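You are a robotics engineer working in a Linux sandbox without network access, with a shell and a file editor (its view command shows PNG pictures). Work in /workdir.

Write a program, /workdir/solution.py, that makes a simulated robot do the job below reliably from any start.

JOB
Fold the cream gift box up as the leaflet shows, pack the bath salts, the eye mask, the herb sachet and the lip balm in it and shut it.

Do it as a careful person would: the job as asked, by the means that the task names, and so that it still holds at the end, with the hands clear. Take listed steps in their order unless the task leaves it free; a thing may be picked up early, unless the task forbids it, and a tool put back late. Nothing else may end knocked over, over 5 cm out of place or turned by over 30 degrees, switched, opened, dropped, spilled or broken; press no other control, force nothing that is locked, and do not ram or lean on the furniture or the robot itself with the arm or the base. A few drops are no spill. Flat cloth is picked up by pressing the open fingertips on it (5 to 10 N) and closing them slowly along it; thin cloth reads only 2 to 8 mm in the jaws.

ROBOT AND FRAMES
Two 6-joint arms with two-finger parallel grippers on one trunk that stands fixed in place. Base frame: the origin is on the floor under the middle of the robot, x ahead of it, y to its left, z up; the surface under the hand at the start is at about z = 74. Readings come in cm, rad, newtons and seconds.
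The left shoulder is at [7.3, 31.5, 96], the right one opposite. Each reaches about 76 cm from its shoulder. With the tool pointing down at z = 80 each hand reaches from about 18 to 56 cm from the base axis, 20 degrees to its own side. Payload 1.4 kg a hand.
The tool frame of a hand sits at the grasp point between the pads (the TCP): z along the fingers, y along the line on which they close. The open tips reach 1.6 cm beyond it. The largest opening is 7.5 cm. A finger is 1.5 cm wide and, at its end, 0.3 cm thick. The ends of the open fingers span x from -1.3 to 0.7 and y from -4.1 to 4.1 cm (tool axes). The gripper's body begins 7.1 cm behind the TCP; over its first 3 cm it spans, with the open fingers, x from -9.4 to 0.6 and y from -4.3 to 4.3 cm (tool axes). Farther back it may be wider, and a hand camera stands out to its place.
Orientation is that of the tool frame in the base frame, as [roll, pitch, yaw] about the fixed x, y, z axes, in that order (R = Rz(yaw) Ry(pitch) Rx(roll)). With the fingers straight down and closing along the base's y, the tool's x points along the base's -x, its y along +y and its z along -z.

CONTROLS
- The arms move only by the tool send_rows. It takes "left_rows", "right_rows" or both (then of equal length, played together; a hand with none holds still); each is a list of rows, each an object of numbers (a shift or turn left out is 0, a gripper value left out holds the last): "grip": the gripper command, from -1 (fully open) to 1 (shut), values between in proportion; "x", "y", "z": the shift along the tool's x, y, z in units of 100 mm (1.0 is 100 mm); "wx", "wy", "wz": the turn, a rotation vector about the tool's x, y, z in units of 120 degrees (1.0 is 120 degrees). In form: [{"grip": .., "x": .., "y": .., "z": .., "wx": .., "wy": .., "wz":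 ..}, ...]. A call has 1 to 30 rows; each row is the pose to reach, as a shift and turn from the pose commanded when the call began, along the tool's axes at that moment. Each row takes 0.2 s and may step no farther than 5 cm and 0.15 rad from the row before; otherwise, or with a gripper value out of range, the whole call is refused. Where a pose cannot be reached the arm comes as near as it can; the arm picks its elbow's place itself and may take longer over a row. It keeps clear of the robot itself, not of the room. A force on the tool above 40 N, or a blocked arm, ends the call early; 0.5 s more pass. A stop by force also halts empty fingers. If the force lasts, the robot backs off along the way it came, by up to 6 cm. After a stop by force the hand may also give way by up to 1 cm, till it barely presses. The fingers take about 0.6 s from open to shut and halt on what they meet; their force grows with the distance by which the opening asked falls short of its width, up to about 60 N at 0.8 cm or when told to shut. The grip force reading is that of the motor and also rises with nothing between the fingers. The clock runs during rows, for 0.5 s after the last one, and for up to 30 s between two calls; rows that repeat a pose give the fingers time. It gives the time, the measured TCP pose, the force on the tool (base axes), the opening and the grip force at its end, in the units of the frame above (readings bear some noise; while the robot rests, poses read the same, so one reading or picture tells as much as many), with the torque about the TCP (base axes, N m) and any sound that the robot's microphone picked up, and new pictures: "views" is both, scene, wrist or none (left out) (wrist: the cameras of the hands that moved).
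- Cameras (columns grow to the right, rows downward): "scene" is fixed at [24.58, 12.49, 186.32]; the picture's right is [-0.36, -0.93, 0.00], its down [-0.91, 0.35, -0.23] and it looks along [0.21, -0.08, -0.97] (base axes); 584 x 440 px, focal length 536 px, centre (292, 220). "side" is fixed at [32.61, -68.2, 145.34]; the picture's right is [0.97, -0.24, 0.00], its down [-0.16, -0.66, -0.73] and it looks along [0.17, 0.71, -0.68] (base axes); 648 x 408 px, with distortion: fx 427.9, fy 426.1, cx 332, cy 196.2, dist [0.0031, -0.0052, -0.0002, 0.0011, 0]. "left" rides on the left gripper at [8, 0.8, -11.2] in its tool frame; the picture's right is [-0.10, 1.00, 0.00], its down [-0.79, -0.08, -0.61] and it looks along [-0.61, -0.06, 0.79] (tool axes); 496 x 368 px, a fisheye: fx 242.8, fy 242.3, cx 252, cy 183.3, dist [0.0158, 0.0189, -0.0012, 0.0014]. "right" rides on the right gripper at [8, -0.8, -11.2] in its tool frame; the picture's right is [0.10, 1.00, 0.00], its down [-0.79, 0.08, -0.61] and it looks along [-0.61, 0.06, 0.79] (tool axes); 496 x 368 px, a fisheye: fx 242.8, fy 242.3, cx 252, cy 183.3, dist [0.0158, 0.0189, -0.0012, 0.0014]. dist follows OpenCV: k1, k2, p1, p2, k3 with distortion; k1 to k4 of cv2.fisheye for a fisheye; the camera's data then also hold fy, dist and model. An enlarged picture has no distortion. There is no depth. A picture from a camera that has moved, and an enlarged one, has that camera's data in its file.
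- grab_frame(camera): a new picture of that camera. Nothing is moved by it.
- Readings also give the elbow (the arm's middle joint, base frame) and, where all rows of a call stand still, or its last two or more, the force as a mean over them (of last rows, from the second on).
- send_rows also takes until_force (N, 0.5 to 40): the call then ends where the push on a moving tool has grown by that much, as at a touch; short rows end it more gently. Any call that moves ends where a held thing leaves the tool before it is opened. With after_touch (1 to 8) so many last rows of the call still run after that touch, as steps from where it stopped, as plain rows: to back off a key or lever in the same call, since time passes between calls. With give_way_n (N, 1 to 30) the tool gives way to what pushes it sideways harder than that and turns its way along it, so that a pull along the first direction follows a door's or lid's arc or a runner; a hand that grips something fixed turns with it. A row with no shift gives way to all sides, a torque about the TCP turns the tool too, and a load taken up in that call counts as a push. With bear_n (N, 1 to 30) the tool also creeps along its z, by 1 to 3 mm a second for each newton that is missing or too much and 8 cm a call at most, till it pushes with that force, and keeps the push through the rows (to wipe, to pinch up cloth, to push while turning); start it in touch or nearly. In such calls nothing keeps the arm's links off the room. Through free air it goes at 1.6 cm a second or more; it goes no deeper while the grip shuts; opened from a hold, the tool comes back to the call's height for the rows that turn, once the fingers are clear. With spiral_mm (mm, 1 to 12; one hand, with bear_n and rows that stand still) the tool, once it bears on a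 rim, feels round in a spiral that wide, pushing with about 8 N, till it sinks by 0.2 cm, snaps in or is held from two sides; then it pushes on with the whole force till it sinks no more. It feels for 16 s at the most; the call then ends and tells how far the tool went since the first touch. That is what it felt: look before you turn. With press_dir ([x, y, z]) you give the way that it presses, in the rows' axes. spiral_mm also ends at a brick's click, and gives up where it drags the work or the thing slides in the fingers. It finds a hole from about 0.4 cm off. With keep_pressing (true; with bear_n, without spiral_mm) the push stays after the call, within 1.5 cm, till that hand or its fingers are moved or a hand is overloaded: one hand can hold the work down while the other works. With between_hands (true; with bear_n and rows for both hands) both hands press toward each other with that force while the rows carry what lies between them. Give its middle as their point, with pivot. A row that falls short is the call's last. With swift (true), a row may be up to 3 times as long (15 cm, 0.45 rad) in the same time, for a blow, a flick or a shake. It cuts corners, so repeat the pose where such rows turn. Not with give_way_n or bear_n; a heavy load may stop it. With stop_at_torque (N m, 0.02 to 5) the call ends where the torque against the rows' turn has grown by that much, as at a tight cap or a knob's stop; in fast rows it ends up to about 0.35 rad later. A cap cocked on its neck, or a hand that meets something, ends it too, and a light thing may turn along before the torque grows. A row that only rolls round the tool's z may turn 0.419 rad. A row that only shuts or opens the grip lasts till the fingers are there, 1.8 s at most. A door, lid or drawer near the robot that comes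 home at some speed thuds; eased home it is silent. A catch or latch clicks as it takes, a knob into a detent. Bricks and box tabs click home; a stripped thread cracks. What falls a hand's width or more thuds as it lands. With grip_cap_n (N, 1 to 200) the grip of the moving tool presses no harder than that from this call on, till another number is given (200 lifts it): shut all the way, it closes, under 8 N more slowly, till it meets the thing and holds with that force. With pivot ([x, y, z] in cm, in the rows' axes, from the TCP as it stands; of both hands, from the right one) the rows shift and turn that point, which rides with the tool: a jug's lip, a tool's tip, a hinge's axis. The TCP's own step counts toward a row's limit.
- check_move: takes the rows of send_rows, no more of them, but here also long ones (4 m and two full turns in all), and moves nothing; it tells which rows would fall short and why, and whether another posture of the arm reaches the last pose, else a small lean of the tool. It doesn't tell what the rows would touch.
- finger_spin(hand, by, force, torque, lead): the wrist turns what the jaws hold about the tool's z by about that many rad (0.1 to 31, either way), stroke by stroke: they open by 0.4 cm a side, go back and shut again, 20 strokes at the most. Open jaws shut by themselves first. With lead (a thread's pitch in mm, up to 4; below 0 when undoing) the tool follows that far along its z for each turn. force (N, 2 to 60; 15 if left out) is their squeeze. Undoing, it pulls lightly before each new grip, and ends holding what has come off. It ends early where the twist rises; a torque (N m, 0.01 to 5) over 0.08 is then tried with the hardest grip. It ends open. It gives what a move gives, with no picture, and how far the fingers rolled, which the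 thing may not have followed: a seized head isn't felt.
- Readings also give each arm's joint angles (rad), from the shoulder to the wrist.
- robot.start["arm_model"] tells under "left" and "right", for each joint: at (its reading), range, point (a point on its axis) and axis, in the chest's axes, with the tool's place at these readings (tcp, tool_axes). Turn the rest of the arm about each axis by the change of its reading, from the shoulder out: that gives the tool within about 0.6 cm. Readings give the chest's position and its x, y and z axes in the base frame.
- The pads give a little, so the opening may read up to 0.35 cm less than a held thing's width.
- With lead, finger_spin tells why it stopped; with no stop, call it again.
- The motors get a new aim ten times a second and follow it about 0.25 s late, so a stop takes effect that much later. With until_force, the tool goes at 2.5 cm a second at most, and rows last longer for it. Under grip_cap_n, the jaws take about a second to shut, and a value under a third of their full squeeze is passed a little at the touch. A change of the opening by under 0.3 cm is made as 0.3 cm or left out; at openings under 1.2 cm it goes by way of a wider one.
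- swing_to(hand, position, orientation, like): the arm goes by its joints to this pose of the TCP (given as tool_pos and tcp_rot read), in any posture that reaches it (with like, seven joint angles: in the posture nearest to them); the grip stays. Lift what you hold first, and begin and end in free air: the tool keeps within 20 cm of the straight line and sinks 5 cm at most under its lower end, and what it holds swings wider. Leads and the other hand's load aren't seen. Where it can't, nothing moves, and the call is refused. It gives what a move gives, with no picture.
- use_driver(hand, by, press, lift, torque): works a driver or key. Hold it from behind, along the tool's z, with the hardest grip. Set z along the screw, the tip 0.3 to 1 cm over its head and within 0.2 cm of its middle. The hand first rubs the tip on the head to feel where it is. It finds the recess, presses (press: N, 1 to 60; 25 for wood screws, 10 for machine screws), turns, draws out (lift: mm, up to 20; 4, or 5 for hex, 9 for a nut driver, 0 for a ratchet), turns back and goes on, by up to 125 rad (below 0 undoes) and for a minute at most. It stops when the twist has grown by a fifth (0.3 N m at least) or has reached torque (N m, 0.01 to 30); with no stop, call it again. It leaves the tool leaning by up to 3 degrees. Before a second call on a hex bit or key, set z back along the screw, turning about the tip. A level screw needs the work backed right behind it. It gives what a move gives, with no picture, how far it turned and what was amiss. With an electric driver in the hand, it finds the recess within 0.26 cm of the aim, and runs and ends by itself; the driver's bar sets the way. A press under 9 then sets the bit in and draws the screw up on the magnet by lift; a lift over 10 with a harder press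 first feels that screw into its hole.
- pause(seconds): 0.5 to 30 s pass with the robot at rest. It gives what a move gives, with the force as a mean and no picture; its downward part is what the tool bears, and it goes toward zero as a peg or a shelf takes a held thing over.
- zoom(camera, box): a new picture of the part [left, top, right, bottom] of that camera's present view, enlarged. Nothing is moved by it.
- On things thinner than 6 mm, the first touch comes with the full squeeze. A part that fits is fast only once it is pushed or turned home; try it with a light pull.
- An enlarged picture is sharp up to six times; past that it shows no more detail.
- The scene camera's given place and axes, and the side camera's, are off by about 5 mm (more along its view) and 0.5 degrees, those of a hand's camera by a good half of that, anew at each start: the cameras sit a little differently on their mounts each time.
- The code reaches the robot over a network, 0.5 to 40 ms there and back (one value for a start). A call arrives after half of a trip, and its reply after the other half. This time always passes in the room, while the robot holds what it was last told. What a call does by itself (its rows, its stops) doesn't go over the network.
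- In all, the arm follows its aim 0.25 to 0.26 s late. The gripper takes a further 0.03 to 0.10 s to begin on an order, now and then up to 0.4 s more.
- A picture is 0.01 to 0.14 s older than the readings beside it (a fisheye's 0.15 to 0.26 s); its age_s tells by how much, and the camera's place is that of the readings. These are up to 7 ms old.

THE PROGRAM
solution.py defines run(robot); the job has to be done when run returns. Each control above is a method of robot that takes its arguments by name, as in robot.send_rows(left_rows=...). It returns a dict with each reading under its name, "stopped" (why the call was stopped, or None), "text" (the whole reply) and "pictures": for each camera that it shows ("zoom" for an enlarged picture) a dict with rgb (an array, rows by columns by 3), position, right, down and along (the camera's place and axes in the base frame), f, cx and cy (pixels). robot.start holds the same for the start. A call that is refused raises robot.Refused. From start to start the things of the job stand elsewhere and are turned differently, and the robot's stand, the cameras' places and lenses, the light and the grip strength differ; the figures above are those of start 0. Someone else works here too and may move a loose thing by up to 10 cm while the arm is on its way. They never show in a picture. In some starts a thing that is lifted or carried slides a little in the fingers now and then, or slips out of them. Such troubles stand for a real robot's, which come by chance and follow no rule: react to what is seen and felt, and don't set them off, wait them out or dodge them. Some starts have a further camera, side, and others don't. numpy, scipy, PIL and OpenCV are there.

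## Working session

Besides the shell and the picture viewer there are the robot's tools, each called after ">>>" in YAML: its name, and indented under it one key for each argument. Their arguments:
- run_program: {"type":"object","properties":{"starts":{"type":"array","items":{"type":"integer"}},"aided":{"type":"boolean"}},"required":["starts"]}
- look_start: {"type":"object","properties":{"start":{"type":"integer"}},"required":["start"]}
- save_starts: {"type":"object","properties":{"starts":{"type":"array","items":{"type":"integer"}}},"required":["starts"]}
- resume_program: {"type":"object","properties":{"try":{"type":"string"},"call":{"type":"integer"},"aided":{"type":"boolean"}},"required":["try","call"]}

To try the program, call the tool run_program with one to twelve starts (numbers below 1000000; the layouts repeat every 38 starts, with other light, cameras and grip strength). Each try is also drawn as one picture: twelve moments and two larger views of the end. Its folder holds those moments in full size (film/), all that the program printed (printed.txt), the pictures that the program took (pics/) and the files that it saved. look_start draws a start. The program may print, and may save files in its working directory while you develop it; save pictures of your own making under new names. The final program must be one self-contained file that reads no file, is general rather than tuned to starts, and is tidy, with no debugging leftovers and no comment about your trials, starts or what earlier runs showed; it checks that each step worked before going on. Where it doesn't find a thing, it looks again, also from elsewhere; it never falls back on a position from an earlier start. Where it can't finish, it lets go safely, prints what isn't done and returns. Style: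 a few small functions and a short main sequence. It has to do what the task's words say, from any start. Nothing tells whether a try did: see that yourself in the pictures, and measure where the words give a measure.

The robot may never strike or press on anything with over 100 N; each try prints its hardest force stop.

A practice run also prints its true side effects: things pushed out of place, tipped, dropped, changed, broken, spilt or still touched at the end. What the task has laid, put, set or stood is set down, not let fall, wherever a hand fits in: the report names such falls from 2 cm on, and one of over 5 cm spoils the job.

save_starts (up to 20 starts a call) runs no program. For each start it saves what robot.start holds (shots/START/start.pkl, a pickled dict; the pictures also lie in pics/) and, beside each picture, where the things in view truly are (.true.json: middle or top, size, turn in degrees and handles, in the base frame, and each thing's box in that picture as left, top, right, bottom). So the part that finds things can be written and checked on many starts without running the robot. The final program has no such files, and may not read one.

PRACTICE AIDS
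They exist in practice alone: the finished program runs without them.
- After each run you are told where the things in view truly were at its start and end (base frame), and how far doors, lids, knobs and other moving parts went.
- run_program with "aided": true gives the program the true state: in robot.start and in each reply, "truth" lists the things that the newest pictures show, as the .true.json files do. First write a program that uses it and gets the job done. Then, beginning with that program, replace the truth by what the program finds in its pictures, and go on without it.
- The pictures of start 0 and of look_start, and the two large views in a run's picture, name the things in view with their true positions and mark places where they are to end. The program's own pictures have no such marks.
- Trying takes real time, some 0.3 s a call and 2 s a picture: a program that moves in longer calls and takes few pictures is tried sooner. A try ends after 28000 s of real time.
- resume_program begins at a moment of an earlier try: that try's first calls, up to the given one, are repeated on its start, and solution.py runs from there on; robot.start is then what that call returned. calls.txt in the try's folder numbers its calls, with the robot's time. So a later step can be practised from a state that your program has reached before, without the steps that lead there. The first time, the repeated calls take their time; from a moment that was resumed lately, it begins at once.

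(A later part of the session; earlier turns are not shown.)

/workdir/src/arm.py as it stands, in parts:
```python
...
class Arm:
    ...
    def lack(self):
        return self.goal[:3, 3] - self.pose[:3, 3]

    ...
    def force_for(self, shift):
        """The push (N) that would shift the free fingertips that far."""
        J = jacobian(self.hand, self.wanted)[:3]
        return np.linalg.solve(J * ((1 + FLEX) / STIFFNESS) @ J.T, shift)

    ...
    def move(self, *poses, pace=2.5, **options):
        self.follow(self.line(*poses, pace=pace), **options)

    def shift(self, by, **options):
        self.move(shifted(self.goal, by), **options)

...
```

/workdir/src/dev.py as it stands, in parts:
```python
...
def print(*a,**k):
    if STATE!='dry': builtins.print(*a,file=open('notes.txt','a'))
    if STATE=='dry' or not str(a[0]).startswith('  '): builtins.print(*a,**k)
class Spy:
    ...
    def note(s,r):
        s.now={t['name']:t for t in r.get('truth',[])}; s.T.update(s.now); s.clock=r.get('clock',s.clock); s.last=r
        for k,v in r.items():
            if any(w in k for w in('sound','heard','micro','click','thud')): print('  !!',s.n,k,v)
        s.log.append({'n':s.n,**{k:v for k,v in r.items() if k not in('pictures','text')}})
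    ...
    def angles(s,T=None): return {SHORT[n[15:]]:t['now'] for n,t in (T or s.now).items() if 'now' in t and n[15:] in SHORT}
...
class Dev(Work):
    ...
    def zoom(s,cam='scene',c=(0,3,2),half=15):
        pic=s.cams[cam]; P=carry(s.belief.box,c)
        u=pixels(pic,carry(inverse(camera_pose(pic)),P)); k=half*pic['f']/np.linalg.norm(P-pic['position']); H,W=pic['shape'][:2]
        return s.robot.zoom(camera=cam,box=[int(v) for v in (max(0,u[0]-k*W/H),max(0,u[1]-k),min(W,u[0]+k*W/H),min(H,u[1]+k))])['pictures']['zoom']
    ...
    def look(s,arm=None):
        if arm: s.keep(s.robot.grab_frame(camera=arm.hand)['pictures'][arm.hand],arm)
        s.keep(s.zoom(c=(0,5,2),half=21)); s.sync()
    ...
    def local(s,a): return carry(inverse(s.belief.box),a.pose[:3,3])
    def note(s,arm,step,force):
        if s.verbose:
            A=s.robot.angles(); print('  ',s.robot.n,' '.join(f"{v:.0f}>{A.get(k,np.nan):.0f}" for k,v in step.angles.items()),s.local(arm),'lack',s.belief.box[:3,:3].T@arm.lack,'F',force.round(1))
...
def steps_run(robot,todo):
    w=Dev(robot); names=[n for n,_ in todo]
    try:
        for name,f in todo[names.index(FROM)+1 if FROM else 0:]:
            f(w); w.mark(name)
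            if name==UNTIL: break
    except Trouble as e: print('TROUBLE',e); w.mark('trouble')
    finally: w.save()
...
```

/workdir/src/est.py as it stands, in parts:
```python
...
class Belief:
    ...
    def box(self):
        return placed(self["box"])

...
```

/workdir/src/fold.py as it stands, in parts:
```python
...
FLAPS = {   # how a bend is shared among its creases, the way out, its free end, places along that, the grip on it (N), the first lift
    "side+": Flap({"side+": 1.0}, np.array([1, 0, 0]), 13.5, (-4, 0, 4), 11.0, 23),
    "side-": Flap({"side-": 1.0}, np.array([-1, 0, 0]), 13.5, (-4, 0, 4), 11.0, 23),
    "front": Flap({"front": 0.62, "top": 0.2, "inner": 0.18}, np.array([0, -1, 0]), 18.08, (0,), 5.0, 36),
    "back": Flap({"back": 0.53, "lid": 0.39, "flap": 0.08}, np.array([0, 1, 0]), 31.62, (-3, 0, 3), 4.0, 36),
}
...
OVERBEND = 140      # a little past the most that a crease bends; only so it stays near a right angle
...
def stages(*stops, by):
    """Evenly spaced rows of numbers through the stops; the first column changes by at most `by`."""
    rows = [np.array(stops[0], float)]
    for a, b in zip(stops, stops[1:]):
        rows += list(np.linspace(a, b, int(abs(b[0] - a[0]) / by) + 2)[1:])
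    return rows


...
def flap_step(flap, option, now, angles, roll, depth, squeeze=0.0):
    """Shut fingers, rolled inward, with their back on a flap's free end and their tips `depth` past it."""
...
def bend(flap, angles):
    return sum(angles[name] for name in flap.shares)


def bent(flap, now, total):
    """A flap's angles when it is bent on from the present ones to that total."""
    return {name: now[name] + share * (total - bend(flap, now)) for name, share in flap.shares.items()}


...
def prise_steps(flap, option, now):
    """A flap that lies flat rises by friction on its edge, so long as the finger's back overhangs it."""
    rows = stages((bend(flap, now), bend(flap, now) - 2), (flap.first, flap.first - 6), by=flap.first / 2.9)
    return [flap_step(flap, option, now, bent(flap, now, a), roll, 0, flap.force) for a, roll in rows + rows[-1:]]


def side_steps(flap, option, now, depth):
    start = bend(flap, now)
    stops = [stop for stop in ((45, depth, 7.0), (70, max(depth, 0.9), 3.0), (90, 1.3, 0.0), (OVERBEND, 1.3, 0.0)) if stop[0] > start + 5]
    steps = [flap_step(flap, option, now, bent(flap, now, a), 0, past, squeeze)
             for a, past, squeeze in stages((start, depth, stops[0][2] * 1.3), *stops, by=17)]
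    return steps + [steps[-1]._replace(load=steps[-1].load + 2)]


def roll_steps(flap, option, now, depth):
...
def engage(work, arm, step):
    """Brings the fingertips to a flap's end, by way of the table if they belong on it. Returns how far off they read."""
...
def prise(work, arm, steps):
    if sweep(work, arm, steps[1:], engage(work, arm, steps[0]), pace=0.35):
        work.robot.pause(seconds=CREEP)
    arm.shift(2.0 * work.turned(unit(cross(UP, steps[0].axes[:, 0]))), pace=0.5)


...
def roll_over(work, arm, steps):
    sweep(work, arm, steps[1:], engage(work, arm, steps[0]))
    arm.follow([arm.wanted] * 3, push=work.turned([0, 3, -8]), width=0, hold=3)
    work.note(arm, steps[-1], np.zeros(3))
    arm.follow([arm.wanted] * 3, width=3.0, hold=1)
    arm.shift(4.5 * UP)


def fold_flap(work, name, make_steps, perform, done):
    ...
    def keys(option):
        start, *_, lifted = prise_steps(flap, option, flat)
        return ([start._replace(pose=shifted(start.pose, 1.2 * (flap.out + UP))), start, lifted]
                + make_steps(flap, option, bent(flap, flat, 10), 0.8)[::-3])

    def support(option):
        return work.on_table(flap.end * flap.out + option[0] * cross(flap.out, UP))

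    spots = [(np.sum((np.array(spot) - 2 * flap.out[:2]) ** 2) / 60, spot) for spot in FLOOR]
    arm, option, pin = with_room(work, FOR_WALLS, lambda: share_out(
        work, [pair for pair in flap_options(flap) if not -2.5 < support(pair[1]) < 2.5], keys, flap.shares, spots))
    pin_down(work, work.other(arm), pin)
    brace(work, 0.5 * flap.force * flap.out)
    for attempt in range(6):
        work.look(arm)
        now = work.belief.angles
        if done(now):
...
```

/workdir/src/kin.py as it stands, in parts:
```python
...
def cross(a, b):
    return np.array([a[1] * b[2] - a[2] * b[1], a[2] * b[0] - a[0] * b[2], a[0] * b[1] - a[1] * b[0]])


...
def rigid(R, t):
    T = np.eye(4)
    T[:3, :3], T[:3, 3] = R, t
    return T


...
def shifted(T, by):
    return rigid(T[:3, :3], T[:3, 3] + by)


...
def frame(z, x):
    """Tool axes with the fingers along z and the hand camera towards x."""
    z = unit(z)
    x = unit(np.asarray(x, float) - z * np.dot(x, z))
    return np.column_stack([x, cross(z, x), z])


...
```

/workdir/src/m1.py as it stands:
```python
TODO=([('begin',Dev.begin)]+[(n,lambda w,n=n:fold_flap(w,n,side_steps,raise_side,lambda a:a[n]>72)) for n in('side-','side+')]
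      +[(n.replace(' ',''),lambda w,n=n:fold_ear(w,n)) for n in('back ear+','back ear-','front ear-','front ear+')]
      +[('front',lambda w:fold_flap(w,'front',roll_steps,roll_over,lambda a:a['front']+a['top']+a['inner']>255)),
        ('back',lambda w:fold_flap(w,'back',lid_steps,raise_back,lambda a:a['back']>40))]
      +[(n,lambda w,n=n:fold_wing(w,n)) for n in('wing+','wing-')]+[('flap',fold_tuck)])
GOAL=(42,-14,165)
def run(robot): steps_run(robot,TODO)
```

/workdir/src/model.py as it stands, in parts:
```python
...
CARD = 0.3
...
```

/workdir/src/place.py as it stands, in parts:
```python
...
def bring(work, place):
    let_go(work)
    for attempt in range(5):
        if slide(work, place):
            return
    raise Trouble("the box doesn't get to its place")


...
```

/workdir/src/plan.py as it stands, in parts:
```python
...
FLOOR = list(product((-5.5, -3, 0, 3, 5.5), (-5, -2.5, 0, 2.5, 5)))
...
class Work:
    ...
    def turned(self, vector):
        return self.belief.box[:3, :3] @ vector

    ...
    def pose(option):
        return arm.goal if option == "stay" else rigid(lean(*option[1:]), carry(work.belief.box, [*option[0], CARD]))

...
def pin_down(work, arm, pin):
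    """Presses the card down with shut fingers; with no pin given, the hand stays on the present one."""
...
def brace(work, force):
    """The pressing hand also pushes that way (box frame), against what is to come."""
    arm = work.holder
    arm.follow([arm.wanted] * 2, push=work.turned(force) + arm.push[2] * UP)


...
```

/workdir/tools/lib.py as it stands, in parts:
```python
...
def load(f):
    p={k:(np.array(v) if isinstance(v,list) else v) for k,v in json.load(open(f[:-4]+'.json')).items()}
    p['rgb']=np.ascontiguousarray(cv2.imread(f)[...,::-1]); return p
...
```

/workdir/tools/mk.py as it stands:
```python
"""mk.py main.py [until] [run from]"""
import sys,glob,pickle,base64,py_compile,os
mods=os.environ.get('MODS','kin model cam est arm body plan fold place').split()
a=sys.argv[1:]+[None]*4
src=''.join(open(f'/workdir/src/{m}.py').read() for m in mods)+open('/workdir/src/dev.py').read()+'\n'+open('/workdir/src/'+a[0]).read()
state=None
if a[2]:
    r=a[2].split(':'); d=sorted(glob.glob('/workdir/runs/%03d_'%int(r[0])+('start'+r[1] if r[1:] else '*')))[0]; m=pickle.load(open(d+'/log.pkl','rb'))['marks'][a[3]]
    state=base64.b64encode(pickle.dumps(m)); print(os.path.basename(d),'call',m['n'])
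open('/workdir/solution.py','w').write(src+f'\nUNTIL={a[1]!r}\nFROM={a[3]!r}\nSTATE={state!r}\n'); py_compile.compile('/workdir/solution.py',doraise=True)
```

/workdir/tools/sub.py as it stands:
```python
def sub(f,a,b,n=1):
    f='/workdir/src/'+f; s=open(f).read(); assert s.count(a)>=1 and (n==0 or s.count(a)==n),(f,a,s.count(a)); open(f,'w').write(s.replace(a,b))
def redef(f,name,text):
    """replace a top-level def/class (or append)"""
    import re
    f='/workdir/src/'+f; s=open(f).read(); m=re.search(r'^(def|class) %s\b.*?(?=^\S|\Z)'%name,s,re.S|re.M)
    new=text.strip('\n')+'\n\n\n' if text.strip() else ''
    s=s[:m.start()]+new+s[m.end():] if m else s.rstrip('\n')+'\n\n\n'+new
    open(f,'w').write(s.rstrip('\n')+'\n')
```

```bash
cd /workdir && python3 - <<'E'
import pickle,numpy as np
np.set_printoptions(precision=3,suppress=True,linewidth=170)
d=pickle.load(open('/workdir/runs/039_start37/log.pkl','rb'))
for l in d['log'][87:95]:
    if 'left_tool_pos' not in l: continue
    T={t['name']:t for t in l.get('truth',[])}
    b=T.get('cream gift box',{})
    print(l['n'],b.get('centre'),b.get('yaw'),np.array(l['left_tool_pos']),np.array(l['left_tcp_rot']),l['left_force'],l.get('right_force'),[t.get('now') for n,t in T.items() if n.endswith('right side')])
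print(json.dumps(d['log'][92]['truth'][:3]) if (json:=__import__('json')) else 0)
E
ls runs/039_start37/pics | sed -n 1,40p | tr '\n' ' '
```

```text
88 [36.8, -11.8, 74.1] 175.0 [22.07 -6.96 76.98] [3.102 0.216 1.492] [0.5, 1.3, 2.8] [5.3, 0.8, 23.7] [0.0]
90 [36.8, -11.8, 74.1] 175.0 [22.14 -6.77 76.06] [3.105 0.211 1.494] [-0.5, 1.4, 6.2] [5.5, 0.6, 25.1] [0.0]
91 [36.8, -11.8, 74.1] 175.0 [23.56 -6.66 76.23] [3.091 0.197 1.498] [-1.6, 0.3, 1.3] [5.3, 1.7, 24.2] [0.0]
92 [37.0, -11.8, 74.1] 174.0 [24.08 -6.27 76.26] [3.079 0.185 1.497] [-7.0, -3.0, 0.2] [5.1, 0.2, 24.4] [0.0]
93 [37.2, -11.7, 74.1] 172.0 [30.36 -6.67 78.37] [2.979 0.218 1.502] [0.3, -1.4, -0.5] [5.3, 0.0, 24.0] [-0.0]
94 [37.2, -11.6, 74.1] 172.0 [22.15 -6.49 76.84] [-3.1    0.218  1.507] [1.5, -3.7, -2.1] [6.2, -0.8, 25.9] [-0.0]
[{"name": "cream gift box", "centre": [37.0, -11.8, 74.1], "size": [17.3, 15.8, 0.3], "yaw": 174.0, "tilt": 0, "foot_top_z": [74.0, 74.3]}, {"name": "bath salts", "centre": [38.8, 39.3, 76.2], "size": [6.6, 4.4, 2.0], "yaw": -179.0, "tilt": 0, "foot_top_z": [75.2, 77.2]}, {"name": "cream gift box inside", "top": [36.9, -11.9, 74.3], "size": [14.6, 12.1], "yaw": 174.0}]
000_left.json 000_left.png 000_right.json 000_right.png 000_scene.json 000_scene.png 000_side.json 000_side.png 007_left.json 007_left.png 011_left.json 011_left.png 015_left.json 015_left.png 021_right.json 021_right.png 024_right.json 024_right.png 028_right.json 028_right.png 031_zoom.json 031_zoom.png 039_right.json 039_right.png 040_zoom.json 040_zoom.png 042_right.json 042_right.png 055_right.json 055_right.png 056_zoom.json 056_zoom.png 058_right.json 058_right.png 083_right.json 083_right.png 084_zoom.json 084_zoom.png 090_right.json 090_right.png 
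```

```bash
cd /workdir && cat > src/e41.py <<'E'
def trial(w):
    flap=FLAPS['side+']; arm=w.arms[1]; option=(-4,1,0)
    pin=rigid(frame(-np.array([-0.09,-0.36,0.93]),[0.5,-0.8,-0.3]),[0,-2.5,CARD])
    pin_down(w,w.arms[0],pin); brace(w,5.5*flap.out)
    for depth,roll,sq in ((1.3,0,8),(0.6,0,8),(1.3,-15,5),(1.3,-25,3)):
        w.look(arm); now=w.belief.angles; a0=now['side+']
        steps=[flap_step(flap,option,now,{'side+':a},roll,depth,sq) for a in np.linspace(a0,36,8)]
        print('trial',depth,roll,sq)
        try:
            off=engage(w,arm,steps[0]._replace(squeeze=max(sq,5.1)))
            for st in steps[1:]:
                f=np.array([0,-sq,st.load]); arm.move(shifted(w.belief.box@st.pose,off),pace=0.4,push=w.turned(st.axes)@f)
                R=w.belief.box[:3,:3].T@arm.pose[:3,:3]
                print(f"{st.angles['side+']:.0f}>{w.robot.angles().get('side+',np.nan):.1f}",w.local(arm),'z',R[:,2],'y',R[:,1],'F',w.belief.box[:3,:3].T@arm.force,w.robot.T['cream gift box']['yaw'])
                if arm.lack@w.turned(flap.out)>1.5: break
            arm.shift(w.turned([2.5,0,1]),pace=0.8)
        except Trouble as e: print('T',e)
def run(robot): steps_run(robot,[('side-',None),('x',trial)])
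E
python3 tools/mk.py e41.py x 39:0 side-
```

```text
039_start0 call 86
```

>>> resume_program:
  try: "039_start0"
  call: 86
  aided: true

```text
start 0: the program ran to its end; ended at 203 s after 61 calls; force stops 0; side effects: gift box is still touched; picture: runs/040_start0/film.png
truly, at the start (base frame, cm): cream gift box middle [47.1, -4.6, 74.1], turned -178.0 degrees; bath salts middle [42.9, 35.1, 76.2], turned -132.0 degrees; cream gift box inside top [47.1, -4.8, 74.3], turned -178.0 degrees; eye mask middle [47.9, 29.4, 76.1], turned -137.0 degrees; herb sachet middle [58.7, 18.6, 76.1], turned -138.0 degrees; lip balm middle [53.6, 24.3, 76.2], turned -131.0 degrees; cream gift box right side middle [36.0, -4.9, 74.1], turned to 0.0 degrees (shut 90.0, open 0.0); cream gift box right back ear middle [36.3, -15.2, 74.1], turned to 0.0 degrees (shut 90.0, open 0.0); cream gift box right front ear middle [35.7, 5.6, 74.1], turned to -0.0 degrees (shut 90.0, open 0.0); cream gift box back wall middle [47.4, -15.0, 74.1], turned to -0.0 degrees (shut 90.0, open 0.0); cream gift box right lid wing middle [37.6, -25.4, 74.1], turned to 0.0 degrees (shut 90.0, open 0.0); cream gift box front wall middle [46.8, 5.8, 74.1], turned to -0.0 degrees (shut 90.0, open 0.0); cream gift box lid middle [47.6, -24.8, 74.1], turned to 0.0 degrees (shut 90.0, open 0.0); cream gift box wall top middle [46.7, 8.6, 74.1], turned to -0.0 degrees (shut 90.0, open 0.0); cream gift box inner wall middle [46.7, 11.3, 74.1], turned to 0.0 degrees (shut 90.0, open 0.0); cream gift box left side middle [58.2, -4.3, 74.1], turned to 0.0 degrees (shut 90.0, open 0.0)
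truly, at the end (base frame, cm): cream gift box middle [38.5, -11.3, 74.1], turned -171.0 degrees; bath salts middle [42.9, 35.1, 76.2], turned -132.0 degrees; cream gift box inside top [38.5, -11.4, 74.3], turned -171.0 degrees; eye mask middle [47.9, 29.4, 76.1], turned -137.0 degrees; herb sachet middle [58.7, 18.6, 76.1], turned -138.0 degrees; lip balm middle [53.6, 24.3, 76.2], turned -131.0 degrees; cream gift box right side middle [27.6, -13.0, 74.8], turned to 15.0 degrees (shut 90.0, open 0.0); cream gift box front wall middle [36.8, -1.0, 74.2], turned to 0.0 degrees (shut 90.0, open 0.0); cream gift box right back ear middle [29.3, -23.2, 74.8], turned to 0.0 degrees (shut 90.0, open 0.0); cream gift box left side middle [47.4, -9.8, 76.6], turned to 79.9 degrees (shut 90.0, open 0.0); cream gift box wall top middle [36.4, 1.7, 74.2], turned to -0.0 degrees (shut 90.0, open 0.0); cream gift box left front ear middle [45.8, 0.6, 76.6], turned to -1.1 degrees (shut 90.0, open 0.0); cream gift box inner wall middle [35.9, 4.4, 74.2], turned to -0.0 degrees (shut 90.0, open 0.0); cream gift box right front ear middle [25.9, -2.7, 74.8], turned to -0.0 degrees (shut 90.0, open 0.0); cream gift box back wall middle [40.1, -21.5, 74.1], turned to 0.0 degrees (shut 90.0, open 0.0); cream gift box left back ear middle [49.1, -20.0, 76.6], turned to -1.1 degrees (shut 90.0, open 0.0)
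truly, parts that move: cream gift box right side turns from 90 (shut) to 0 (open) degrees: 0 at the start, 0 to 35.8 on the way, 15 at the end; cream gift box right back ear turns from 90 (shut) to 0 (open) degrees: 0 at the start, 0 to 0 on the way, 0 at the end; cream gift box right front ear turns from 90 (shut) to 0 (open) degrees: -0 at the start, -0 to -0 on the way, -0 at the end; cream gift box back wall turns from 90 (shut) to 0 (open) degrees: -0 at the start, -0 to -0 on the way, 0 at the end; cream gift box right lid wing turns from 90 (shut) to 0 (open) degrees: 0 at the start, 0 to 0 on the way, 0 at the end; cream gift box front wall turns from 90 (shut) to 0 (open) degrees: -0 at the start, -0 to -0 on the way, 0 at the end; cream gift box lid turns from 90 (shut) to 0 (open) degrees: 0 at the start, 0 to 0 on the way, 0 at the end; cream gift box wall top turns from 90 (shut) to 0 (open) degrees: -0 at the start, -0 to -0 on the way, -0 at the end
trial 1.3 0 8
5>8.1 [14.08  4.58 -0.52] z [ 0.01  0.01 -1.  ] y [-1.    0.01 -0.01] F [ 0.14 -3.25 -5.7 ] -172.0
10>11.1 [13.96  4.62 -0.23] z [ 0.    0.02 -1.  ] y [-1.    0.01 -0.  ] F [ 6.76 -0.05 -3.9 ] -172.0
15>14.7 [13.87  4.71  0.15] z [ 0.    0.02 -1.  ] y [-1.    0.01 -0.  ] F [ 8.39  0.02 -3.7 ] -171.0
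21>18.4 [13.73  4.74  0.56] z [-0.01  0.02 -1.  ] y [-1.    0.01  0.01] F [ 4.03 -1.48 -9.2 ] -171.0
26>24.0 [13.52  4.87  1.06] z [-0.    0.03 -1.  ] y [-1.    0.01  0.  ] F [ 4.88 -1.91 -6.1 ] -171.0
31>28.6 [13.35  4.81  1.46] z [-0.01  0.03 -1.  ] y [-1.    0.01  0.01] F [ 4.36 -0.62 -5.6 ] -171.0
36>33.2 [13.16  4.89  1.83] z [-0.01  0.03 -1.  ] y [-1.    0.01  0.01] F [ 6.39 -4.75 -2.6 ] -171.0
trial 0.6 0 8
16>18.7 [14.01  4.29  1.04] z [ 0. -0. -1.] y [-1.    0.01 -0.  ] F [ 3.81 -4.13 -1.9 ] -171.0
19>20.8 [13.93  4.31  1.24] z [ 0. -0. -1.] y [-1.    0.01 -0.  ] F [ 5.   -0.37 -4.9 ] -171.0
23>24.2 [13.82  4.27  1.54] z [ 0. -0. -1.] y [-1.    0.01 -0.  ] F [ 4.96 -0.67 -4.3 ] -171.0
26>27.9 [13.7   4.33  1.86] z [ 0.  0. -1.] y [-1.    0.01 -0.  ] F [ 6.38 -1.9  -2.8 ] -171.0
29>30.8 [13.58  4.31  2.11] z [ 0.  0. -1.] y [-1.    0.01 -0.  ] F [ 6.83 -2.27 -2.8 ] -171.0
33>33.3 [13.48  4.31  2.32] z [ 0.  0. -1.] y [-1.    0.01 -0.  ] F [ 4.96 -1.98 -4.6 ] -171.0
36>35.8 [13.35  4.35  2.51] z [-0.  0. -1.] y [-1.    0.01  0.  ] F [ 5.59 -2.48 -4.7 ] -171.0
trial 1.3 -15 5
17>15.0 [13.68  4.2   0.15] z [-0.26 -0.   -0.97] y [-0.97  0.    0.26] F [-0.68 -3.03  0.8 ] -171.0
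20>18.2 [13.58  4.25  0.48] z [-0.25  0.   -0.97] y [-0.97  0.    0.25] F [ 1.24 -0.5  -4.4 ] -171.0
24>20.6 [13.51  4.27  0.69] z [-0.25  0.   -0.97] y [-0.97  0.    0.25] F [ 3.3  -1.53 -5.  ] -171.0
27>23.4 [13.43  4.31  0.98] z [-0.25  0.   -0.97] y [-0.97  0.    0.25] F [ 3.99 -1.03  0.2 ] -171.0
30>24.3 [13.38  4.32  1.05] z [-0.25  0.   -0.97] y [-0.97  0.    0.25] F [ 1.63 -1.88 -5.6 ] -171.0
33>26.7 [13.33  4.34  1.25] z [-0.25  0.   -0.97] y [-0.97  0.    0.25] F [ 4.1  -0.95 -4.5 ] -171.0
36>28.5 [13.28  4.36  1.4 ] z [-0.25  0.   -0.97] y [-0.97  0.    0.25] F [ 4.73 -1.46 -5.4 ] -171.0
trial 1.3 -25 3
T the right arm finds no clear way
== x call 147 t=203 real 92 box [38.5, -11.3, 74.1] -171.0 0 s+=15 s-=80 fE-=-1 bE-=-1
```

```bash
cd /workdir
python3 - <<'E'
import sys; sys.path.insert(0,'tools')
from sub import *
sub('fold.py','13.5, (-4, 0, 4), 11.0, 23)','13.5, (-3, 0, 3), 11.0, 23)',2)
sub('fold.py','by=flap.first / 2.9','by=flap.first / 4.9')
redef('fold.py','side_steps','''
def side_steps(flap, option, now, depth):
    start = bend(flap, now)
    rows = stages((start, -10, depth, 8.0), (max(45, start + 5), -10, depth, 6.0), by=7)[:-1]
    rows += stages(rows.pop(), (75, 0, max(depth, 0.9), 2.0), (90, 0, 1.3, 0.0), (OVERBEND, 0, 1.3, 0.0), by=15)
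    steps = [flap_step(flap, option, now, bent(flap, now, a), *more) for a, *more in rows]
    return steps + [steps[-1]._replace(load=steps[-1].load + 2)]
''')
sub('fold.py','''    spots = [(np.sum((np.array(spot) - 2 * flap.out[:2]) ** 2) / 60, spot) for spot in FLOOR]''','''    spots = [(cross([*spot, 0], flap.out)[2] ** 2 / 8 + (spot @ flap.out[:2] - 2) ** 2 / 60, spot) for spot in FLOOR]''')
sub('fold.py',"bent(flap, flat, 10), 0.8)[::-3])","bent(flap, flat, 10), 0.8)[::-4])")
redef('plan.py','sweep','''
def sweep(work, arm, steps, offset=0.0, most=15.0):
    """Pushes a panel through the steps, adding force for as long as the fingertips lag. Tells whether they stayed on it."""
    extra, width = np.zeros(3), arm.width
    for step in steps:
        axes, free = work.turned(step.axes), np.array([1, not step.squeeze, 1])
        for _ in range(2):
            force = extra * free + [0, -step.squeeze, step.load]
            force /= max(1.0, np.linalg.norm(force) / most)
            arm.move(shifted(work.belief.box @ step.pose, offset), pace=0.3 if step.squeeze > 5 else 0.6, push=axes @ force,
                     width=None if abs(step.width - width) < 0.3 else (width, step.width))
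            width, lack = step.width, arm.lack @ axes
            extra = force - [0, -step.squeeze, step.load] + np.clip(0.5 * arm.force_for(axes @ (lack * free)) @ axes, -2.5, 2.5)
            work.note(arm, step, force)
            if step.squeeze > 3.5 and lack[1] > 1.3:
                return False
            if np.linalg.norm(lack * free) < 0.9:
                break
    return True
''')
sub('fold.py',"engage(work, arm, steps[0]), pace=0.35)","engage(work, arm, steps[0]))")
E
export OMP_NUM_THREADS=1 OPENBLAS_NUM_THREADS=1; timeout 550 python3 tools/t6.py 37 0 | cut -c1-200; python3 tools/mk.py m1.py backear+ 39:37 side-
```

```text
START 37 [ 34.3   -6.1  176.01] edge 19.6 
     side+  slid True [ 37.   -12.    74.   175.01] [ 37.   -12.    74.   175.01] 
     wing-  slid True [ 39.   -12.    74.   130.01] [ 39.   -12.    74.   130.01] END 289 558 33
START 0 [  47.1    -4.6  -178.01] edge 29.6 
     side-  slid True [  37.    -12.     74.   -178.01] [  37.    -12.     74.   -178.01] 
     back  slid True [  37.    -12.     74.   -185.01] [  37.    -12.     74.   -185.01] 
     wing-  slid True [  39.    -12.     74.   -230.02] [  39.    -12.     74.   -230.02] END 287 572 30
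039_start37 call 67
```

>>> resume_program:
  try: "039_start37"
  call: 67
  aided: true

```text
start 37: the program ran to its end; ended at 215 s after 77 calls; force stops 0; side effects: gift box is still touched; picture: runs/041_start37/film.png
truly, at the start (base frame, cm): cream gift box middle [34.3, -6.1, 74.1], turned 176.0 degrees; bath salts middle [38.8, 39.3, 76.2], turned -179.0 degrees; cream gift box inside top [34.3, -6.3, 74.3], turned 176.0 degrees; eye mask middle [38.2, 31.7, 76.1], turned 176.0 degrees; herb sachet middle [37.7, 16.5, 76.1], turned 175.0 degrees; lip balm middle [38.3, 24.1, 76.2], turned -178.0 degrees; gift board middle [38.4, 27.9, 74.6], turned 178.0 degrees; cream gift box right side middle [23.3, -5.3, 74.1], turned to 0.0 degrees (shut 90.0, open 0.0); cream gift box right front ear middle [24.0, 5.1, 74.1], turned to -0.0 degrees (shut 90.0, open 0.0); cream gift box front wall middle [35.1, 4.2, 74.1], turned to -0.0 degrees (shut 90.0, open 0.0); cream gift box right back ear middle [22.5, -15.6, 74.1], turned to 0.0 degrees (shut 90.0, open 0.0); cream gift box wall top middle [35.3, 7.0, 74.1], turned to -0.0 degrees (shut 90.0, open 0.0); cream gift box back wall middle [33.6, -16.5, 74.1], turned to -0.0 degrees (shut 90.0, open 0.0); cream gift box inner wall middle [35.5, 9.7, 74.1], turned to 0.0 degrees (shut 90.0, open 0.0); cream gift box left side middle [45.4, -6.9, 74.1], turned to 0.0 degrees (shut 90.0, open 0.0); cream gift box left front ear middle [46.2, 3.6, 74.1], turned to -0.0 degrees (shut 90.0, open 0.0)
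truly, at the end (base frame, cm): cream gift box middle [36.8, -11.6, 74.1], turned 173.0 degrees; bath salts middle [38.8, 39.3, 76.2], turned -179.0 degrees; cream gift box inside top [36.7, -11.8, 74.3], turned 173.0 degrees; eye mask middle [38.2, 31.7, 76.1], turned 176.0 degrees; herb sachet middle [37.7, 16.5, 76.1], turned 175.0 degrees; lip balm middle [38.3, 24.1, 76.2], turned -178.0 degrees; cream gift box left side middle [45.8, -12.7, 76.6], turned to 79.2 degrees (shut 90.0, open 0.0); cream gift box right side middle [25.7, -10.3, 74.2], turned to 0.4 degrees (shut 90.0, open 0.0); cream gift box right front ear middle [27.0, 0.1, 74.2], turned to 0.0 degrees (shut 90.0, open 0.0); cream gift box back wall middle [35.5, -21.9, 74.1], turned to 0.0 degrees (shut 90.0, open 0.0); cream gift box left back ear middle [44.7, -23.0, 76.5], turned to -1.1 degrees (shut 90.0, open 0.0); cream gift box front wall middle [38.0, -1.3, 74.2], turned to 0.0 degrees (shut 90.0, open 0.0); cream gift box left front ear middle [47.1, -2.3, 76.5], turned to -1.1 degrees (shut 90.0, open 0.0); cream gift box wall top middle [38.3, 1.4, 74.2], turned to -0.0 degrees (shut 90.0, open 0.0); cream gift box right back ear middle [24.5, -20.6, 74.2], turned to 0.2 degrees (shut 90.0, open 0.0); cream gift box inner wall middle [38.6, 4.2, 74.2], turned to -0.0 degrees (shut 90.0, open 0.0)
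truly, parts that move: cream gift box right side turns from 90 (shut) to 0 (open) degrees: 0 at the start, 0 to 7.3 on the way, 0.4 at the end; cream gift box right front ear turns from 90 (shut) to 0 (open) degrees: -0 at the start, -0 to -0 on the way, 0 at the end; cream gift box front wall turns from 90 (shut) to 0 (open) degrees: -0 at the start, -0 to -0 on the way, 0 at the end; cream gift box right back ear turns from 90 (shut) to 0 (open) degrees: 0 at the start, 0 to 0.2 on the way, 0.2 at the end; cream gift box wall top turns from 90 (shut) to 0 (open) degrees: -0 at the start, -0 to -0 on the way, -0 at the end; cream gift box back wall turns from 90 (shut) to 0 (open) degrees: -0 at the start, -0 to 0.2 on the way, 0 at the end; cream gift box inner wall turns from 90 (shut) to 0 (open) degrees: 0 at the start, 0 to 0 on the way, -0 at the end; cream gift box left side turns from 90 (shut) to 0 (open) degrees: 0 at the start, 0 to 136.3 on the way, 79.2 at the end
TROUBLE the side+ doesn't stay up
== trouble call 144 t=215 real 130 box [36.8, -11.6, 74.1] 173.0 0 s-=79 fE-=-1 bE-=-1
```

```bash
cd /workdir && cut -c1-150 runs/041_start37/notes.txt
```

```text
  plan 2.2 at [ 37.   -12.   175.01] left (3, 1, 12) pin [-3. -0.] [-0.3   0.42  0.86] [ 0.2  0.9 -0.4] 6.8s
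  aim 0.81 [-0.12  0.12  0.08]
  slid True [ 37.   -12.    74.   175.01] [ 36.8  -11.7   74.   174.01]
  plan 2.3 at [ 36.8  -11.7  174.01] left (3, 1, 12) pin [-3.  0.] [-0.3   0.42  0.86] [ 0.2  0.9 -0.4] 5.8s
  aim 0.99 [-0.23 -0.09 -0.05]
   92 0>0 [13.59 -3.69  0.14] lack [ 0.11  0.69 -0.01] F [0.2 0.7 0.2]
   93 5>5 [13.55 -3.77  0.54] lack [0.04 0.08 0.  ] F [  0.  -11.    0.6]
   94 9>1 [ 6.6  -3.88  2.38] lack [ 6.95  0.19 -1.44] F [ -0.1 -11.    1.2]
  aim 0.95 [-0.   -0.08  0.03]
   102 1>0 [13.6  -3.65  0.12] lack [0.1  0.65 0.06] F [0.2 0.6 0.1]
   103 5>7 [13.53 -3.69  0.72] lack [ 0.06  0.04 -0.21] F [  0.  -11.    0.6]
   104 10>0 [ 6.87 -3.99  2.15] lack [ 6.68  0.34 -1.25] F [ -0.2 -11.    0.6]
  aim 0.99 [-0.09  0.06  0.03]
   112 0>1 [13.52 -3.58  0.18] lack [0.18 0.58 0.03] F [0.2 0.6 0.2]
   113 5>7 [13.41 -3.72  0.77] lack [ 0.11  0.14 -0.2 ] F [  0.  -11.    0.6]
   114 9>0 [ 6.7  -3.73  2.23] lack [ 6.78  0.15 -1.26] F [ -0.3 -11.    0.6]
  aim 0.97 [ 0.02 -0.01 -0.04]
   122 0>0 [13.55 -3.64  0.15] lack [ 0.15  0.64 -0.01] F [0.2 0.6 0.1]
   123 5>1 [ 8.5  -4.75  1.18] lack [ 5.05  1.1  -0.63] F [  0.  -11.    0.6]
  aim 0.99 [-0.02  0.2   0.13]
   131 1>0 [13.53 -3.69  0.25] lack [0.17 0.69 0.01] F [0.2 0.7 0.2]
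   132 5>7 [13.48 -3.77  0.79] lack [ 0.04  0.07 -0.15] F [  0.  -11.    0.6]
   133 10>0 [ 6.89 -4.01  2.23] lack [ 6.59  0.32 -1.2 ] F [ -0.2 -11.    0.8]
  aim 0.96 [ 0.04 -0.18 -0.18]
   141 0>1 [13.64 -3.62  0.13] lack [ 0.06  0.62 -0.03] F [0.1 0.6 0.1]
   142 5>7 [13.55 -3.71  0.63] lack [ 0.08  0.08 -0.1 ] F [  0.  -11.    0.6]
   143 9>0 [ 6.64 -3.77  2.45] lack [ 6.95  0.14 -1.53] F [ -0.2 -11.    0.9]
TROUBLE the side+ doesn't stay up
== trouble call 144 t=215 real 130 box [36.8, -11.6, 74.1] 173.0 0 s-=79 fE-=-1 bE-=-1
```

```bash
cd /workdir && cat > src/e42.py <<'E'
def trial(w):
    flap=FLAPS['side+']; arm=w.arms[0]
    pin=rigid(frame(-np.array([-0.3,0.42,0.86]),[0.2,0.9,-0.4]),[-3,0,CARD])
    bring(w,np.array([37,-12,74,np.radians(175)]))
    pin_down(w,w.arms[1],pin); brace(w,5.5*flap.out)
    for pitch,r0,r1,sq in ((12,-2,17,11),(12,5,20,11),(12,-2,-2,11),(0,-2,17,11),(12,-2,17,7)):
        w.look(arm); now=w.belief.angles; a0=now['side+']; option=(3,1,pitch)
        steps=[flap_step(flap,option,now,{'side+':a},roll,0,sq) for a,roll in np.linspace((a0,r0),(23,r1),10)][:7]
        print('trial',pitch,r0,r1,sq)
        try:
            off=engage(w,arm,steps[0])
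            for st in steps:
                f=np.array([0,-sq,st.load]); arm.move(shifted(w.belief.box@st.pose,off),pace=0.3,push=w.turned(st.axes)@f)
                R=w.belief.box[:3,:3].T@arm.pose[:3,:3]
                print(f"{st.angles['side+']:.0f}>{w.robot.angles().get('side+',np.nan):.1f}",w.local(arm),'z',R[:,2],'y',R[:,1],'dq',(1000*(arm.q-arm.wanted)).round(),w.robot.T['cream gift box']['yaw'])
                if arm.lack@w.turned(flap.out)>1.5: break
                if r0==-2 and r1==17 and pitch==12 and sq==11: w.zoom('side',c=w.local(arm),half=4)
            arm.shift(w.turned([2.5,0,1]),pace=0.8)
        except Trouble as e: print('T',e)
def run(robot): steps_run(robot,[('side-',None),('x',trial)])
E
python3 tools/mk.py e42.py x 39:37 side-
```

```text
039_start37 call 67
```

>>> resume_program:
  try: "039_start37"
  call: 67
  aided: true

```text
start 37: the program ran to its end; ended at 169 s after 55 calls; force stops 0; side effects: gift box is still touched; picture: runs/042_start37/film.png
truly, at the start (base frame, cm): cream gift box middle [34.3, -6.1, 74.1], turned 176.0 degrees; bath salts middle [38.8, 39.3, 76.2], turned -179.0 degrees; cream gift box inside top [34.3, -6.3, 74.3], turned 176.0 degrees; eye mask middle [38.2, 31.7, 76.1], turned 176.0 degrees; herb sachet middle [37.7, 16.5, 76.1], turned 175.0 degrees; lip balm middle [38.3, 24.1, 76.2], turned -178.0 degrees; gift board middle [38.4, 27.9, 74.6], turned 178.0 degrees; cream gift box right side middle [23.3, -5.3, 74.1], turned to 0.0 degrees (shut 90.0, open 0.0); cream gift box right front ear middle [24.0, 5.1, 74.1], turned to -0.0 degrees (shut 90.0, open 0.0); cream gift box front wall middle [35.1, 4.2, 74.1], turned to -0.0 degrees (shut 90.0, open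 0.0); cream gift box right back ear middle [22.5, -15.6, 74.1], turned to 0.0 degrees (shut 90.0, open 0.0); cream gift box wall top middle [35.3, 7.0, 74.1], turned to -0.0 degrees (shut 90.0, open 0.0); cream gift box back wall middle [33.6, -16.5, 74.1], turned to -0.0 degrees (shut 90.0, open 0.0); cream gift box inner wall middle [35.5, 9.7, 74.1], turned to 0.0 degrees (shut 90.0, open 0.0); cream gift box left side middle [45.4, -6.9, 74.1], turned to 0.0 degrees (shut 90.0, open 0.0); cream gift box left front ear middle [46.2, 3.6, 74.1], turned to -0.0 degrees (shut 90.0, open 0.0)
truly, at the end (base frame, cm): cream gift box middle [37.0, -11.6, 74.1], turned 173.0 degrees; bath salts middle [38.8, 39.3, 76.2], turned -179.0 degrees; cream gift box inside top [37.0, -11.8, 74.3], turned 173.0 degrees; eye mask middle [38.2, 31.7, 76.1], turned 176.0 degrees; herb sachet middle [37.7, 16.5, 76.1], turned 175.0 degrees; lip balm middle [38.3, 24.1, 76.2], turned -178.0 degrees; cream gift box left side middle [46.0, -12.8, 76.6], turned to 79.2 degrees (shut 90.0, open 0.0); cream gift box back wall middle [35.6, -21.9, 74.2], turned to 0.0 degrees (shut 90.0, open 0.0); cream gift box left back ear middle [44.7, -23.1, 76.5], turned to -1.1 degrees (shut 90.0, open 0.0); cream gift box right side middle [26.0, -10.2, 74.2], turned to 0.0 degrees (shut 90.0, open 0.0); cream gift box front wall middle [38.3, -1.4, 74.2], turned to 0.0 degrees (shut 90.0, open 0.0); cream gift box right front ear middle [27.3, 0.2, 74.2], turned to 0.0 degrees (shut 90.0, open 0.0); cream gift box left front ear middle [47.4, -2.4, 76.5], turned to -1.1 degrees (shut 90.0, open 0.0); cream gift box wall top middle [38.7, 1.4, 74.2], turned to -0.0 degrees (shut 90.0, open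 0.0); cream gift box inner wall middle [39.0, 4.1, 74.2], turned to -0.0 degrees (shut 90.0, open 0.0); cream gift box right back ear middle [24.7, -20.5, 74.2], turned to 0.3 degrees (shut 90.0, open 0.0)
truly, parts that move: cream gift box right side turns from 90 (shut) to 0 (open) degrees: 0 at the start, 0 to 13.3 on the way, 0 at the end; cream gift box right front ear turns from 90 (shut) to 0 (open) degrees: -0 at the start, -0 to -0 on the way, 0 at the end; cream gift box front wall turns from 90 (shut) to 0 (open) degrees: -0 at the start, -0 to -0 on the way, 0 at the end; cream gift box right back ear turns from 90 (shut) to 0 (open) degrees: 0 at the start, 0 to 0.3 on the way, 0.3 at the end; cream gift box wall top turns from 90 (shut) to 0 (open) degrees: -0 at the start, -0 to -0 on the way, -0 at the end; cream gift box back wall turns from 90 (shut) to 0 (open) degrees: -0 at the start, -0 to 0.3 on the way, 0 at the end; cream gift box inner wall turns from 90 (shut) to 0 (open) degrees: 0 at the start, 0 to 0 on the way, -0 at the end; cream gift box left side turns from 90 (shut) to 0 (open) degrees: 0 at the start, 0 to 85.1 on the way, 79.2 at the end
trial 12 -2 17 11
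0>2.3 [13.47 -3.58  0.4 ] z [-0.04  0.2  -0.98] y [-1.   -0.    0.04] dq [-0. -1. -8. 12.  4. -1.] 174.0
3>7.4 [13.44 -3.65  0.81] z [-0.    0.19 -0.98] y [-1.   -0.01 -0.  ] dq [  1.   1. -21.  32.  10.   5.] 174.0
5>0.4 [ 7.31 -4.34  1.95] z [-0.16  0.19 -0.97] y [-0.99 -0.05  0.15] dq [-59.  -8. -29. -56. 164. -41.] 174.0
trial 12 5 20 11
0>3.8 [13.72 -3.56  0.44] z [ 0.09  0.2  -0.98] y [-1.    0.   -0.09] dq [  0.   3. -18.  24.   4.  -2.] 174.0
3>7.8 [13.67 -3.69  0.67] z [ 0.11  0.2  -0.97] y [-0.99  0.   -0.12] dq [ -1.   1. -16.  25.   6.  -4.] 174.0
5>9.1 [13.61 -3.76  0.79] z [ 0.14  0.2  -0.97] y [-0.99  0.   -0.14] dq [-2. -3. -5. 12.  8. -8.] 174.0
8>10.7 [13.58 -3.8   0.91] z [ 0.16  0.2  -0.97] y [-0.99  0.   -0.16] dq [ 1. -1. -5. 10. 16. -3.] 173.0
10>12.0 [13.51 -3.95  1.01] z [ 0.19  0.19 -0.96] y [-0.98  0.   -0.2 ] dq [-2.  5. -8. 16. 15. -7.] 173.0
13>13.3 [13.41 -4.05  1.09] z [ 0.22  0.19 -0.96] y [-0.97  0.   -0.22] dq [ -4.   7.  -7.  15.  18. -10.] 173.0
15>0.0 [ 9.56 -4.45  1.15] z [ 0.13  0.19 -0.97] y [-0.99 -0.02 -0.14] dq [-41.   8. -20. -40. 108. -31.] 173.0
trial 12 -2 -2 11
T a move was stopped: left hand out of reach, approached as far as the arm can
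trial 0 -2 17 11
T a move was stopped: left hand out of reach, approached as far as the arm can
trial 12 -2 17 7
T a move was stopped: left hand out of reach, approached as far as the arm can
== x call 122 t=169 real 77 box [37.0, -11.6, 74.1] 173.0 0 s-=79 fE-=-1 bE-=-1
```

```bash
cd /workdir && ls runs/042_start37/pics | tail -12; cat tools/mont.py; tail -5 runs/042_start37/calls.txt
```

```text
139_left.json
139_left.png
140_zoom.json
140_zoom.png
142_left.json
142_left.png
143_zoom.json
143_zoom.png
145_left.json
145_left.png
146_zoom.json
146_zoom.png
import sys, cv2, numpy as np
def mont(files, out, cols=3, scale=1.0, labels=None):
    ims=[cv2.imread(f) if isinstance(f,str) else f for f in files]
    h=max(i.shape[0] for i in ims); w=max(i.shape[1] for i in ims)
    rows=(len(ims)+cols-1)//cols
    M=np.zeros((rows*h,cols*w,3),np.uint8)
    for k,i in enumerate(ims):
        r,c=divmod(k,cols)
        M[r*h:r*h+i.shape[0],c*w:c*w+i.shape[1]]=i
        t=labels[k] if labels else (files[k][-28:] if isinstance(files[k],str) else str(k))
        cv2.putText(M,t,(c*w+3,r*h+14),cv2.FONT_HERSHEY_SIMPLEX,0.45,(0,255,255),1)
    if scale!=1: M=cv2.resize(M,None,fx=scale,fy=scale,interpolation=cv2.INTER_AREA if scale<1 else cv2.INTER_CUBIC)
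    cv2.imwrite(out,M)
if __name__=='__main__':
    mont(sys.argv[4:],sys.argv[1],int(sys.argv[2]),float(sys.argv[3]))
118 167.2 s zoom
119 167.9 s send_rows
120 167.9 s grab_frame
121 167.9 s zoom
122 168.7 s send_rows
```

```bash
cd /workdir && ls runs/042_start37/pics | grep png | tail -22 | tr '\n' ' '; python3 tools/mont.py v/a.png 2 0.8 $(ls runs/042_start37/pics/*zoom.png | tail -6 | head -2)
```

```text
086_zoom.png 092_right.png 100_right.png 101_zoom.png 108_left.png 109_zoom.png 112_left.png 117_zoom.png 119_zoom.png 123_left.png 124_zoom.png 126_left.png 139_left.png 140_zoom.png 142_left.png 143_zoom.png 145_left.png 146_zoom.png 
```

View /workdir/v/a.png

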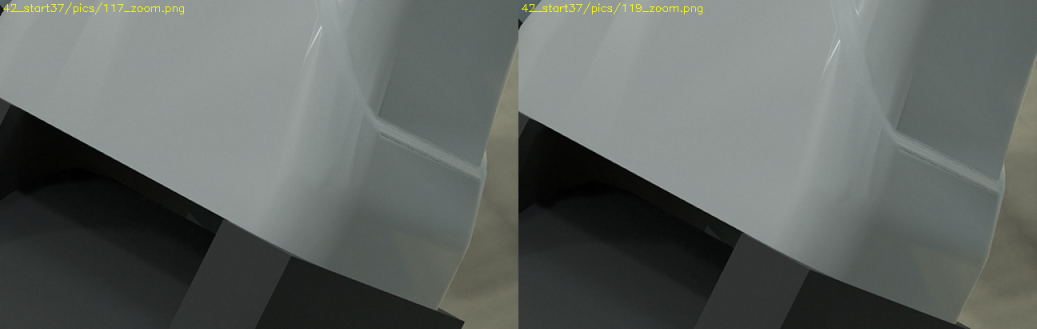

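```bash
cd /workdir && python3 - <<'E'
import pickle,numpy as np
np.set_printoptions(precision=2,suppress=True,linewidth=170)
d=pickle.load(open('/workdir/runs/042_start37/log.pkl','rb'))
for l in d['log']:
    if 'left_tool_pos' not in l or l['n']<85: continue
    T={t['name']:t for t in l.get('truth',[])}
    print(l['n'],np.array(l['left_tool_pos']),np.array(l['left_tcp_rot']),l['left_force'],[t.get('now') for n,t in T.items() if n.endswith('right side')],[k[:30] for k in l if 'reach' in k],np.array(l['right_tool_pos']) if l['n']>114 else '')
print([ (k,v) for k,v in d['log'][-1].items() if 'reach' in k or 'joint' in k])
E
```

```text
85 [25.5  42.97 96.02] [ 3.13 -0.01  2.46] [0.2, -0.1, 1.3] [0.0] [] 
88 [21.78 -7.86 77.05] [3.1  0.22 1.48] [0.1, -1.0, 2.8] [0.0] [] 
90 [21.81 -7.59 76.06] [3.1  0.21 1.48] [-1.3, 3.7, 7.2] [0.0] [] 
91 [23.46 -7.54 76.18] [3.09 0.2  1.49] [-6.3, 7.0, 1.4] [-0.0] [] 
92 [23.74 -7.47 76.26] [3.08 0.2  1.49] [-8.8, -3.4, -0.5] [0.0] [] 
93 [23.85 -7.41 76.46] [3.08 0.21 1.49] [-7.7, -4.8, -1.5] [2.3] [] 
95 [23.94 -7.36 76.85] [3.12 0.2  1.5 ] [-12.2, 4.0, 0.1] [7.4] [] 
97 [29.44 -7.28 77.95] [2.97 0.21 1.51] [-1.8, 1.6, -0.4] [0.4] [] 
98 [21.34 -7.24 77.61] [-3.13  0.22  1.5 ] [3.7, -6.6, -2.9] [0.4] [] 
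101 [22.2  -7.62 77.05] [-3.06  0.21  1.51] [-0.6, 0.6, 2.5] [0.4] [] 
103 [22.36 -7.29 76.02] [-3.05  0.21  1.51] [-1.0, 0.7, 6.2] [0.4] [] 
104 [23.7  -7.36 76.05] [-3.07  0.2   1.51] [-5.3, 3.4, 2.4] [0.1] [] 
105 [24.01 -7.22 76.19] [-3.07  0.19  1.51] [-14.8, 6.9, 1.1] [1.4] [] 
106 [24.07 -7.2  76.47] [-3.08  0.21  1.51] [-8.4, -5.7, -2.5] [3.8] [] 
107 [24.17 -7.08 76.69] [-3.05  0.2   1.51] [-14.0, 6.9, 0.5] [7.8] [] 
108 [24.28 -7.01 76.8 ] [-3.03  0.2   1.51] [-12.7, 4.1, 0.2] [9.1] [] 
109 [24.35 -6.98 76.91] [-3.    0.2   1.52] [-12.7, 3.6, -0.8] [10.7] [] 
110 [24.49 -6.84 76.99] [-2.97  0.19  1.53] [-14.4, 6.5, -0.4] [12.0] [] 
111 [24.63 -6.75 77.06] [-2.94  0.18  1.53] [-15.2, 7.8, 0.9] [13.3] [] 
112 [28.11 -6.73 77.18] [-3.02  0.19  1.54] [-1.7, 3.0, -0.5] [0.0] [] 
113 [21.62 -7.13 78.3 ] [-2.9   0.21  1.54] [4.4, -7.1, -2.1] [0.0] [] 
116 [21.53 -6.74 83.99] [-2.89  0.2   1.54] [0.8, 1.2, -2.0] [0.0] ['left hand out of reach, approa'] [ 39.92 -12.48  75.31]
119 [21.53 -6.74 83.99] [-2.89  0.2   1.54] [0.4, -0.5, -1.5] [0.0] ['left hand out of reach, approa'] [ 39.92 -12.49  75.31]
122 [21.53 -6.74 83.99] [-2.89  0.2   1.54] [0.5, -0.1, -1.3] [0.0] ['left hand out of reach, approa'] [ 39.92 -12.49  75.31]
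[('left_joint angles', [1.094, 0.682, 0.0, 1.47, 0.941, 1.257, -0.52]), ('left hand out of reach, approached as far as the arm can', 'row 1 (row 1: the arm would meet the other arm; short by 2.2 cm and 0.017 rad)'), ('right_joint angles', [0.354, 0.859, 0.0, 1.564, 0.836, 1.063, -1.101]), ("left joints allow a turn about the tool's z of", [1.571, -2.618])]
```

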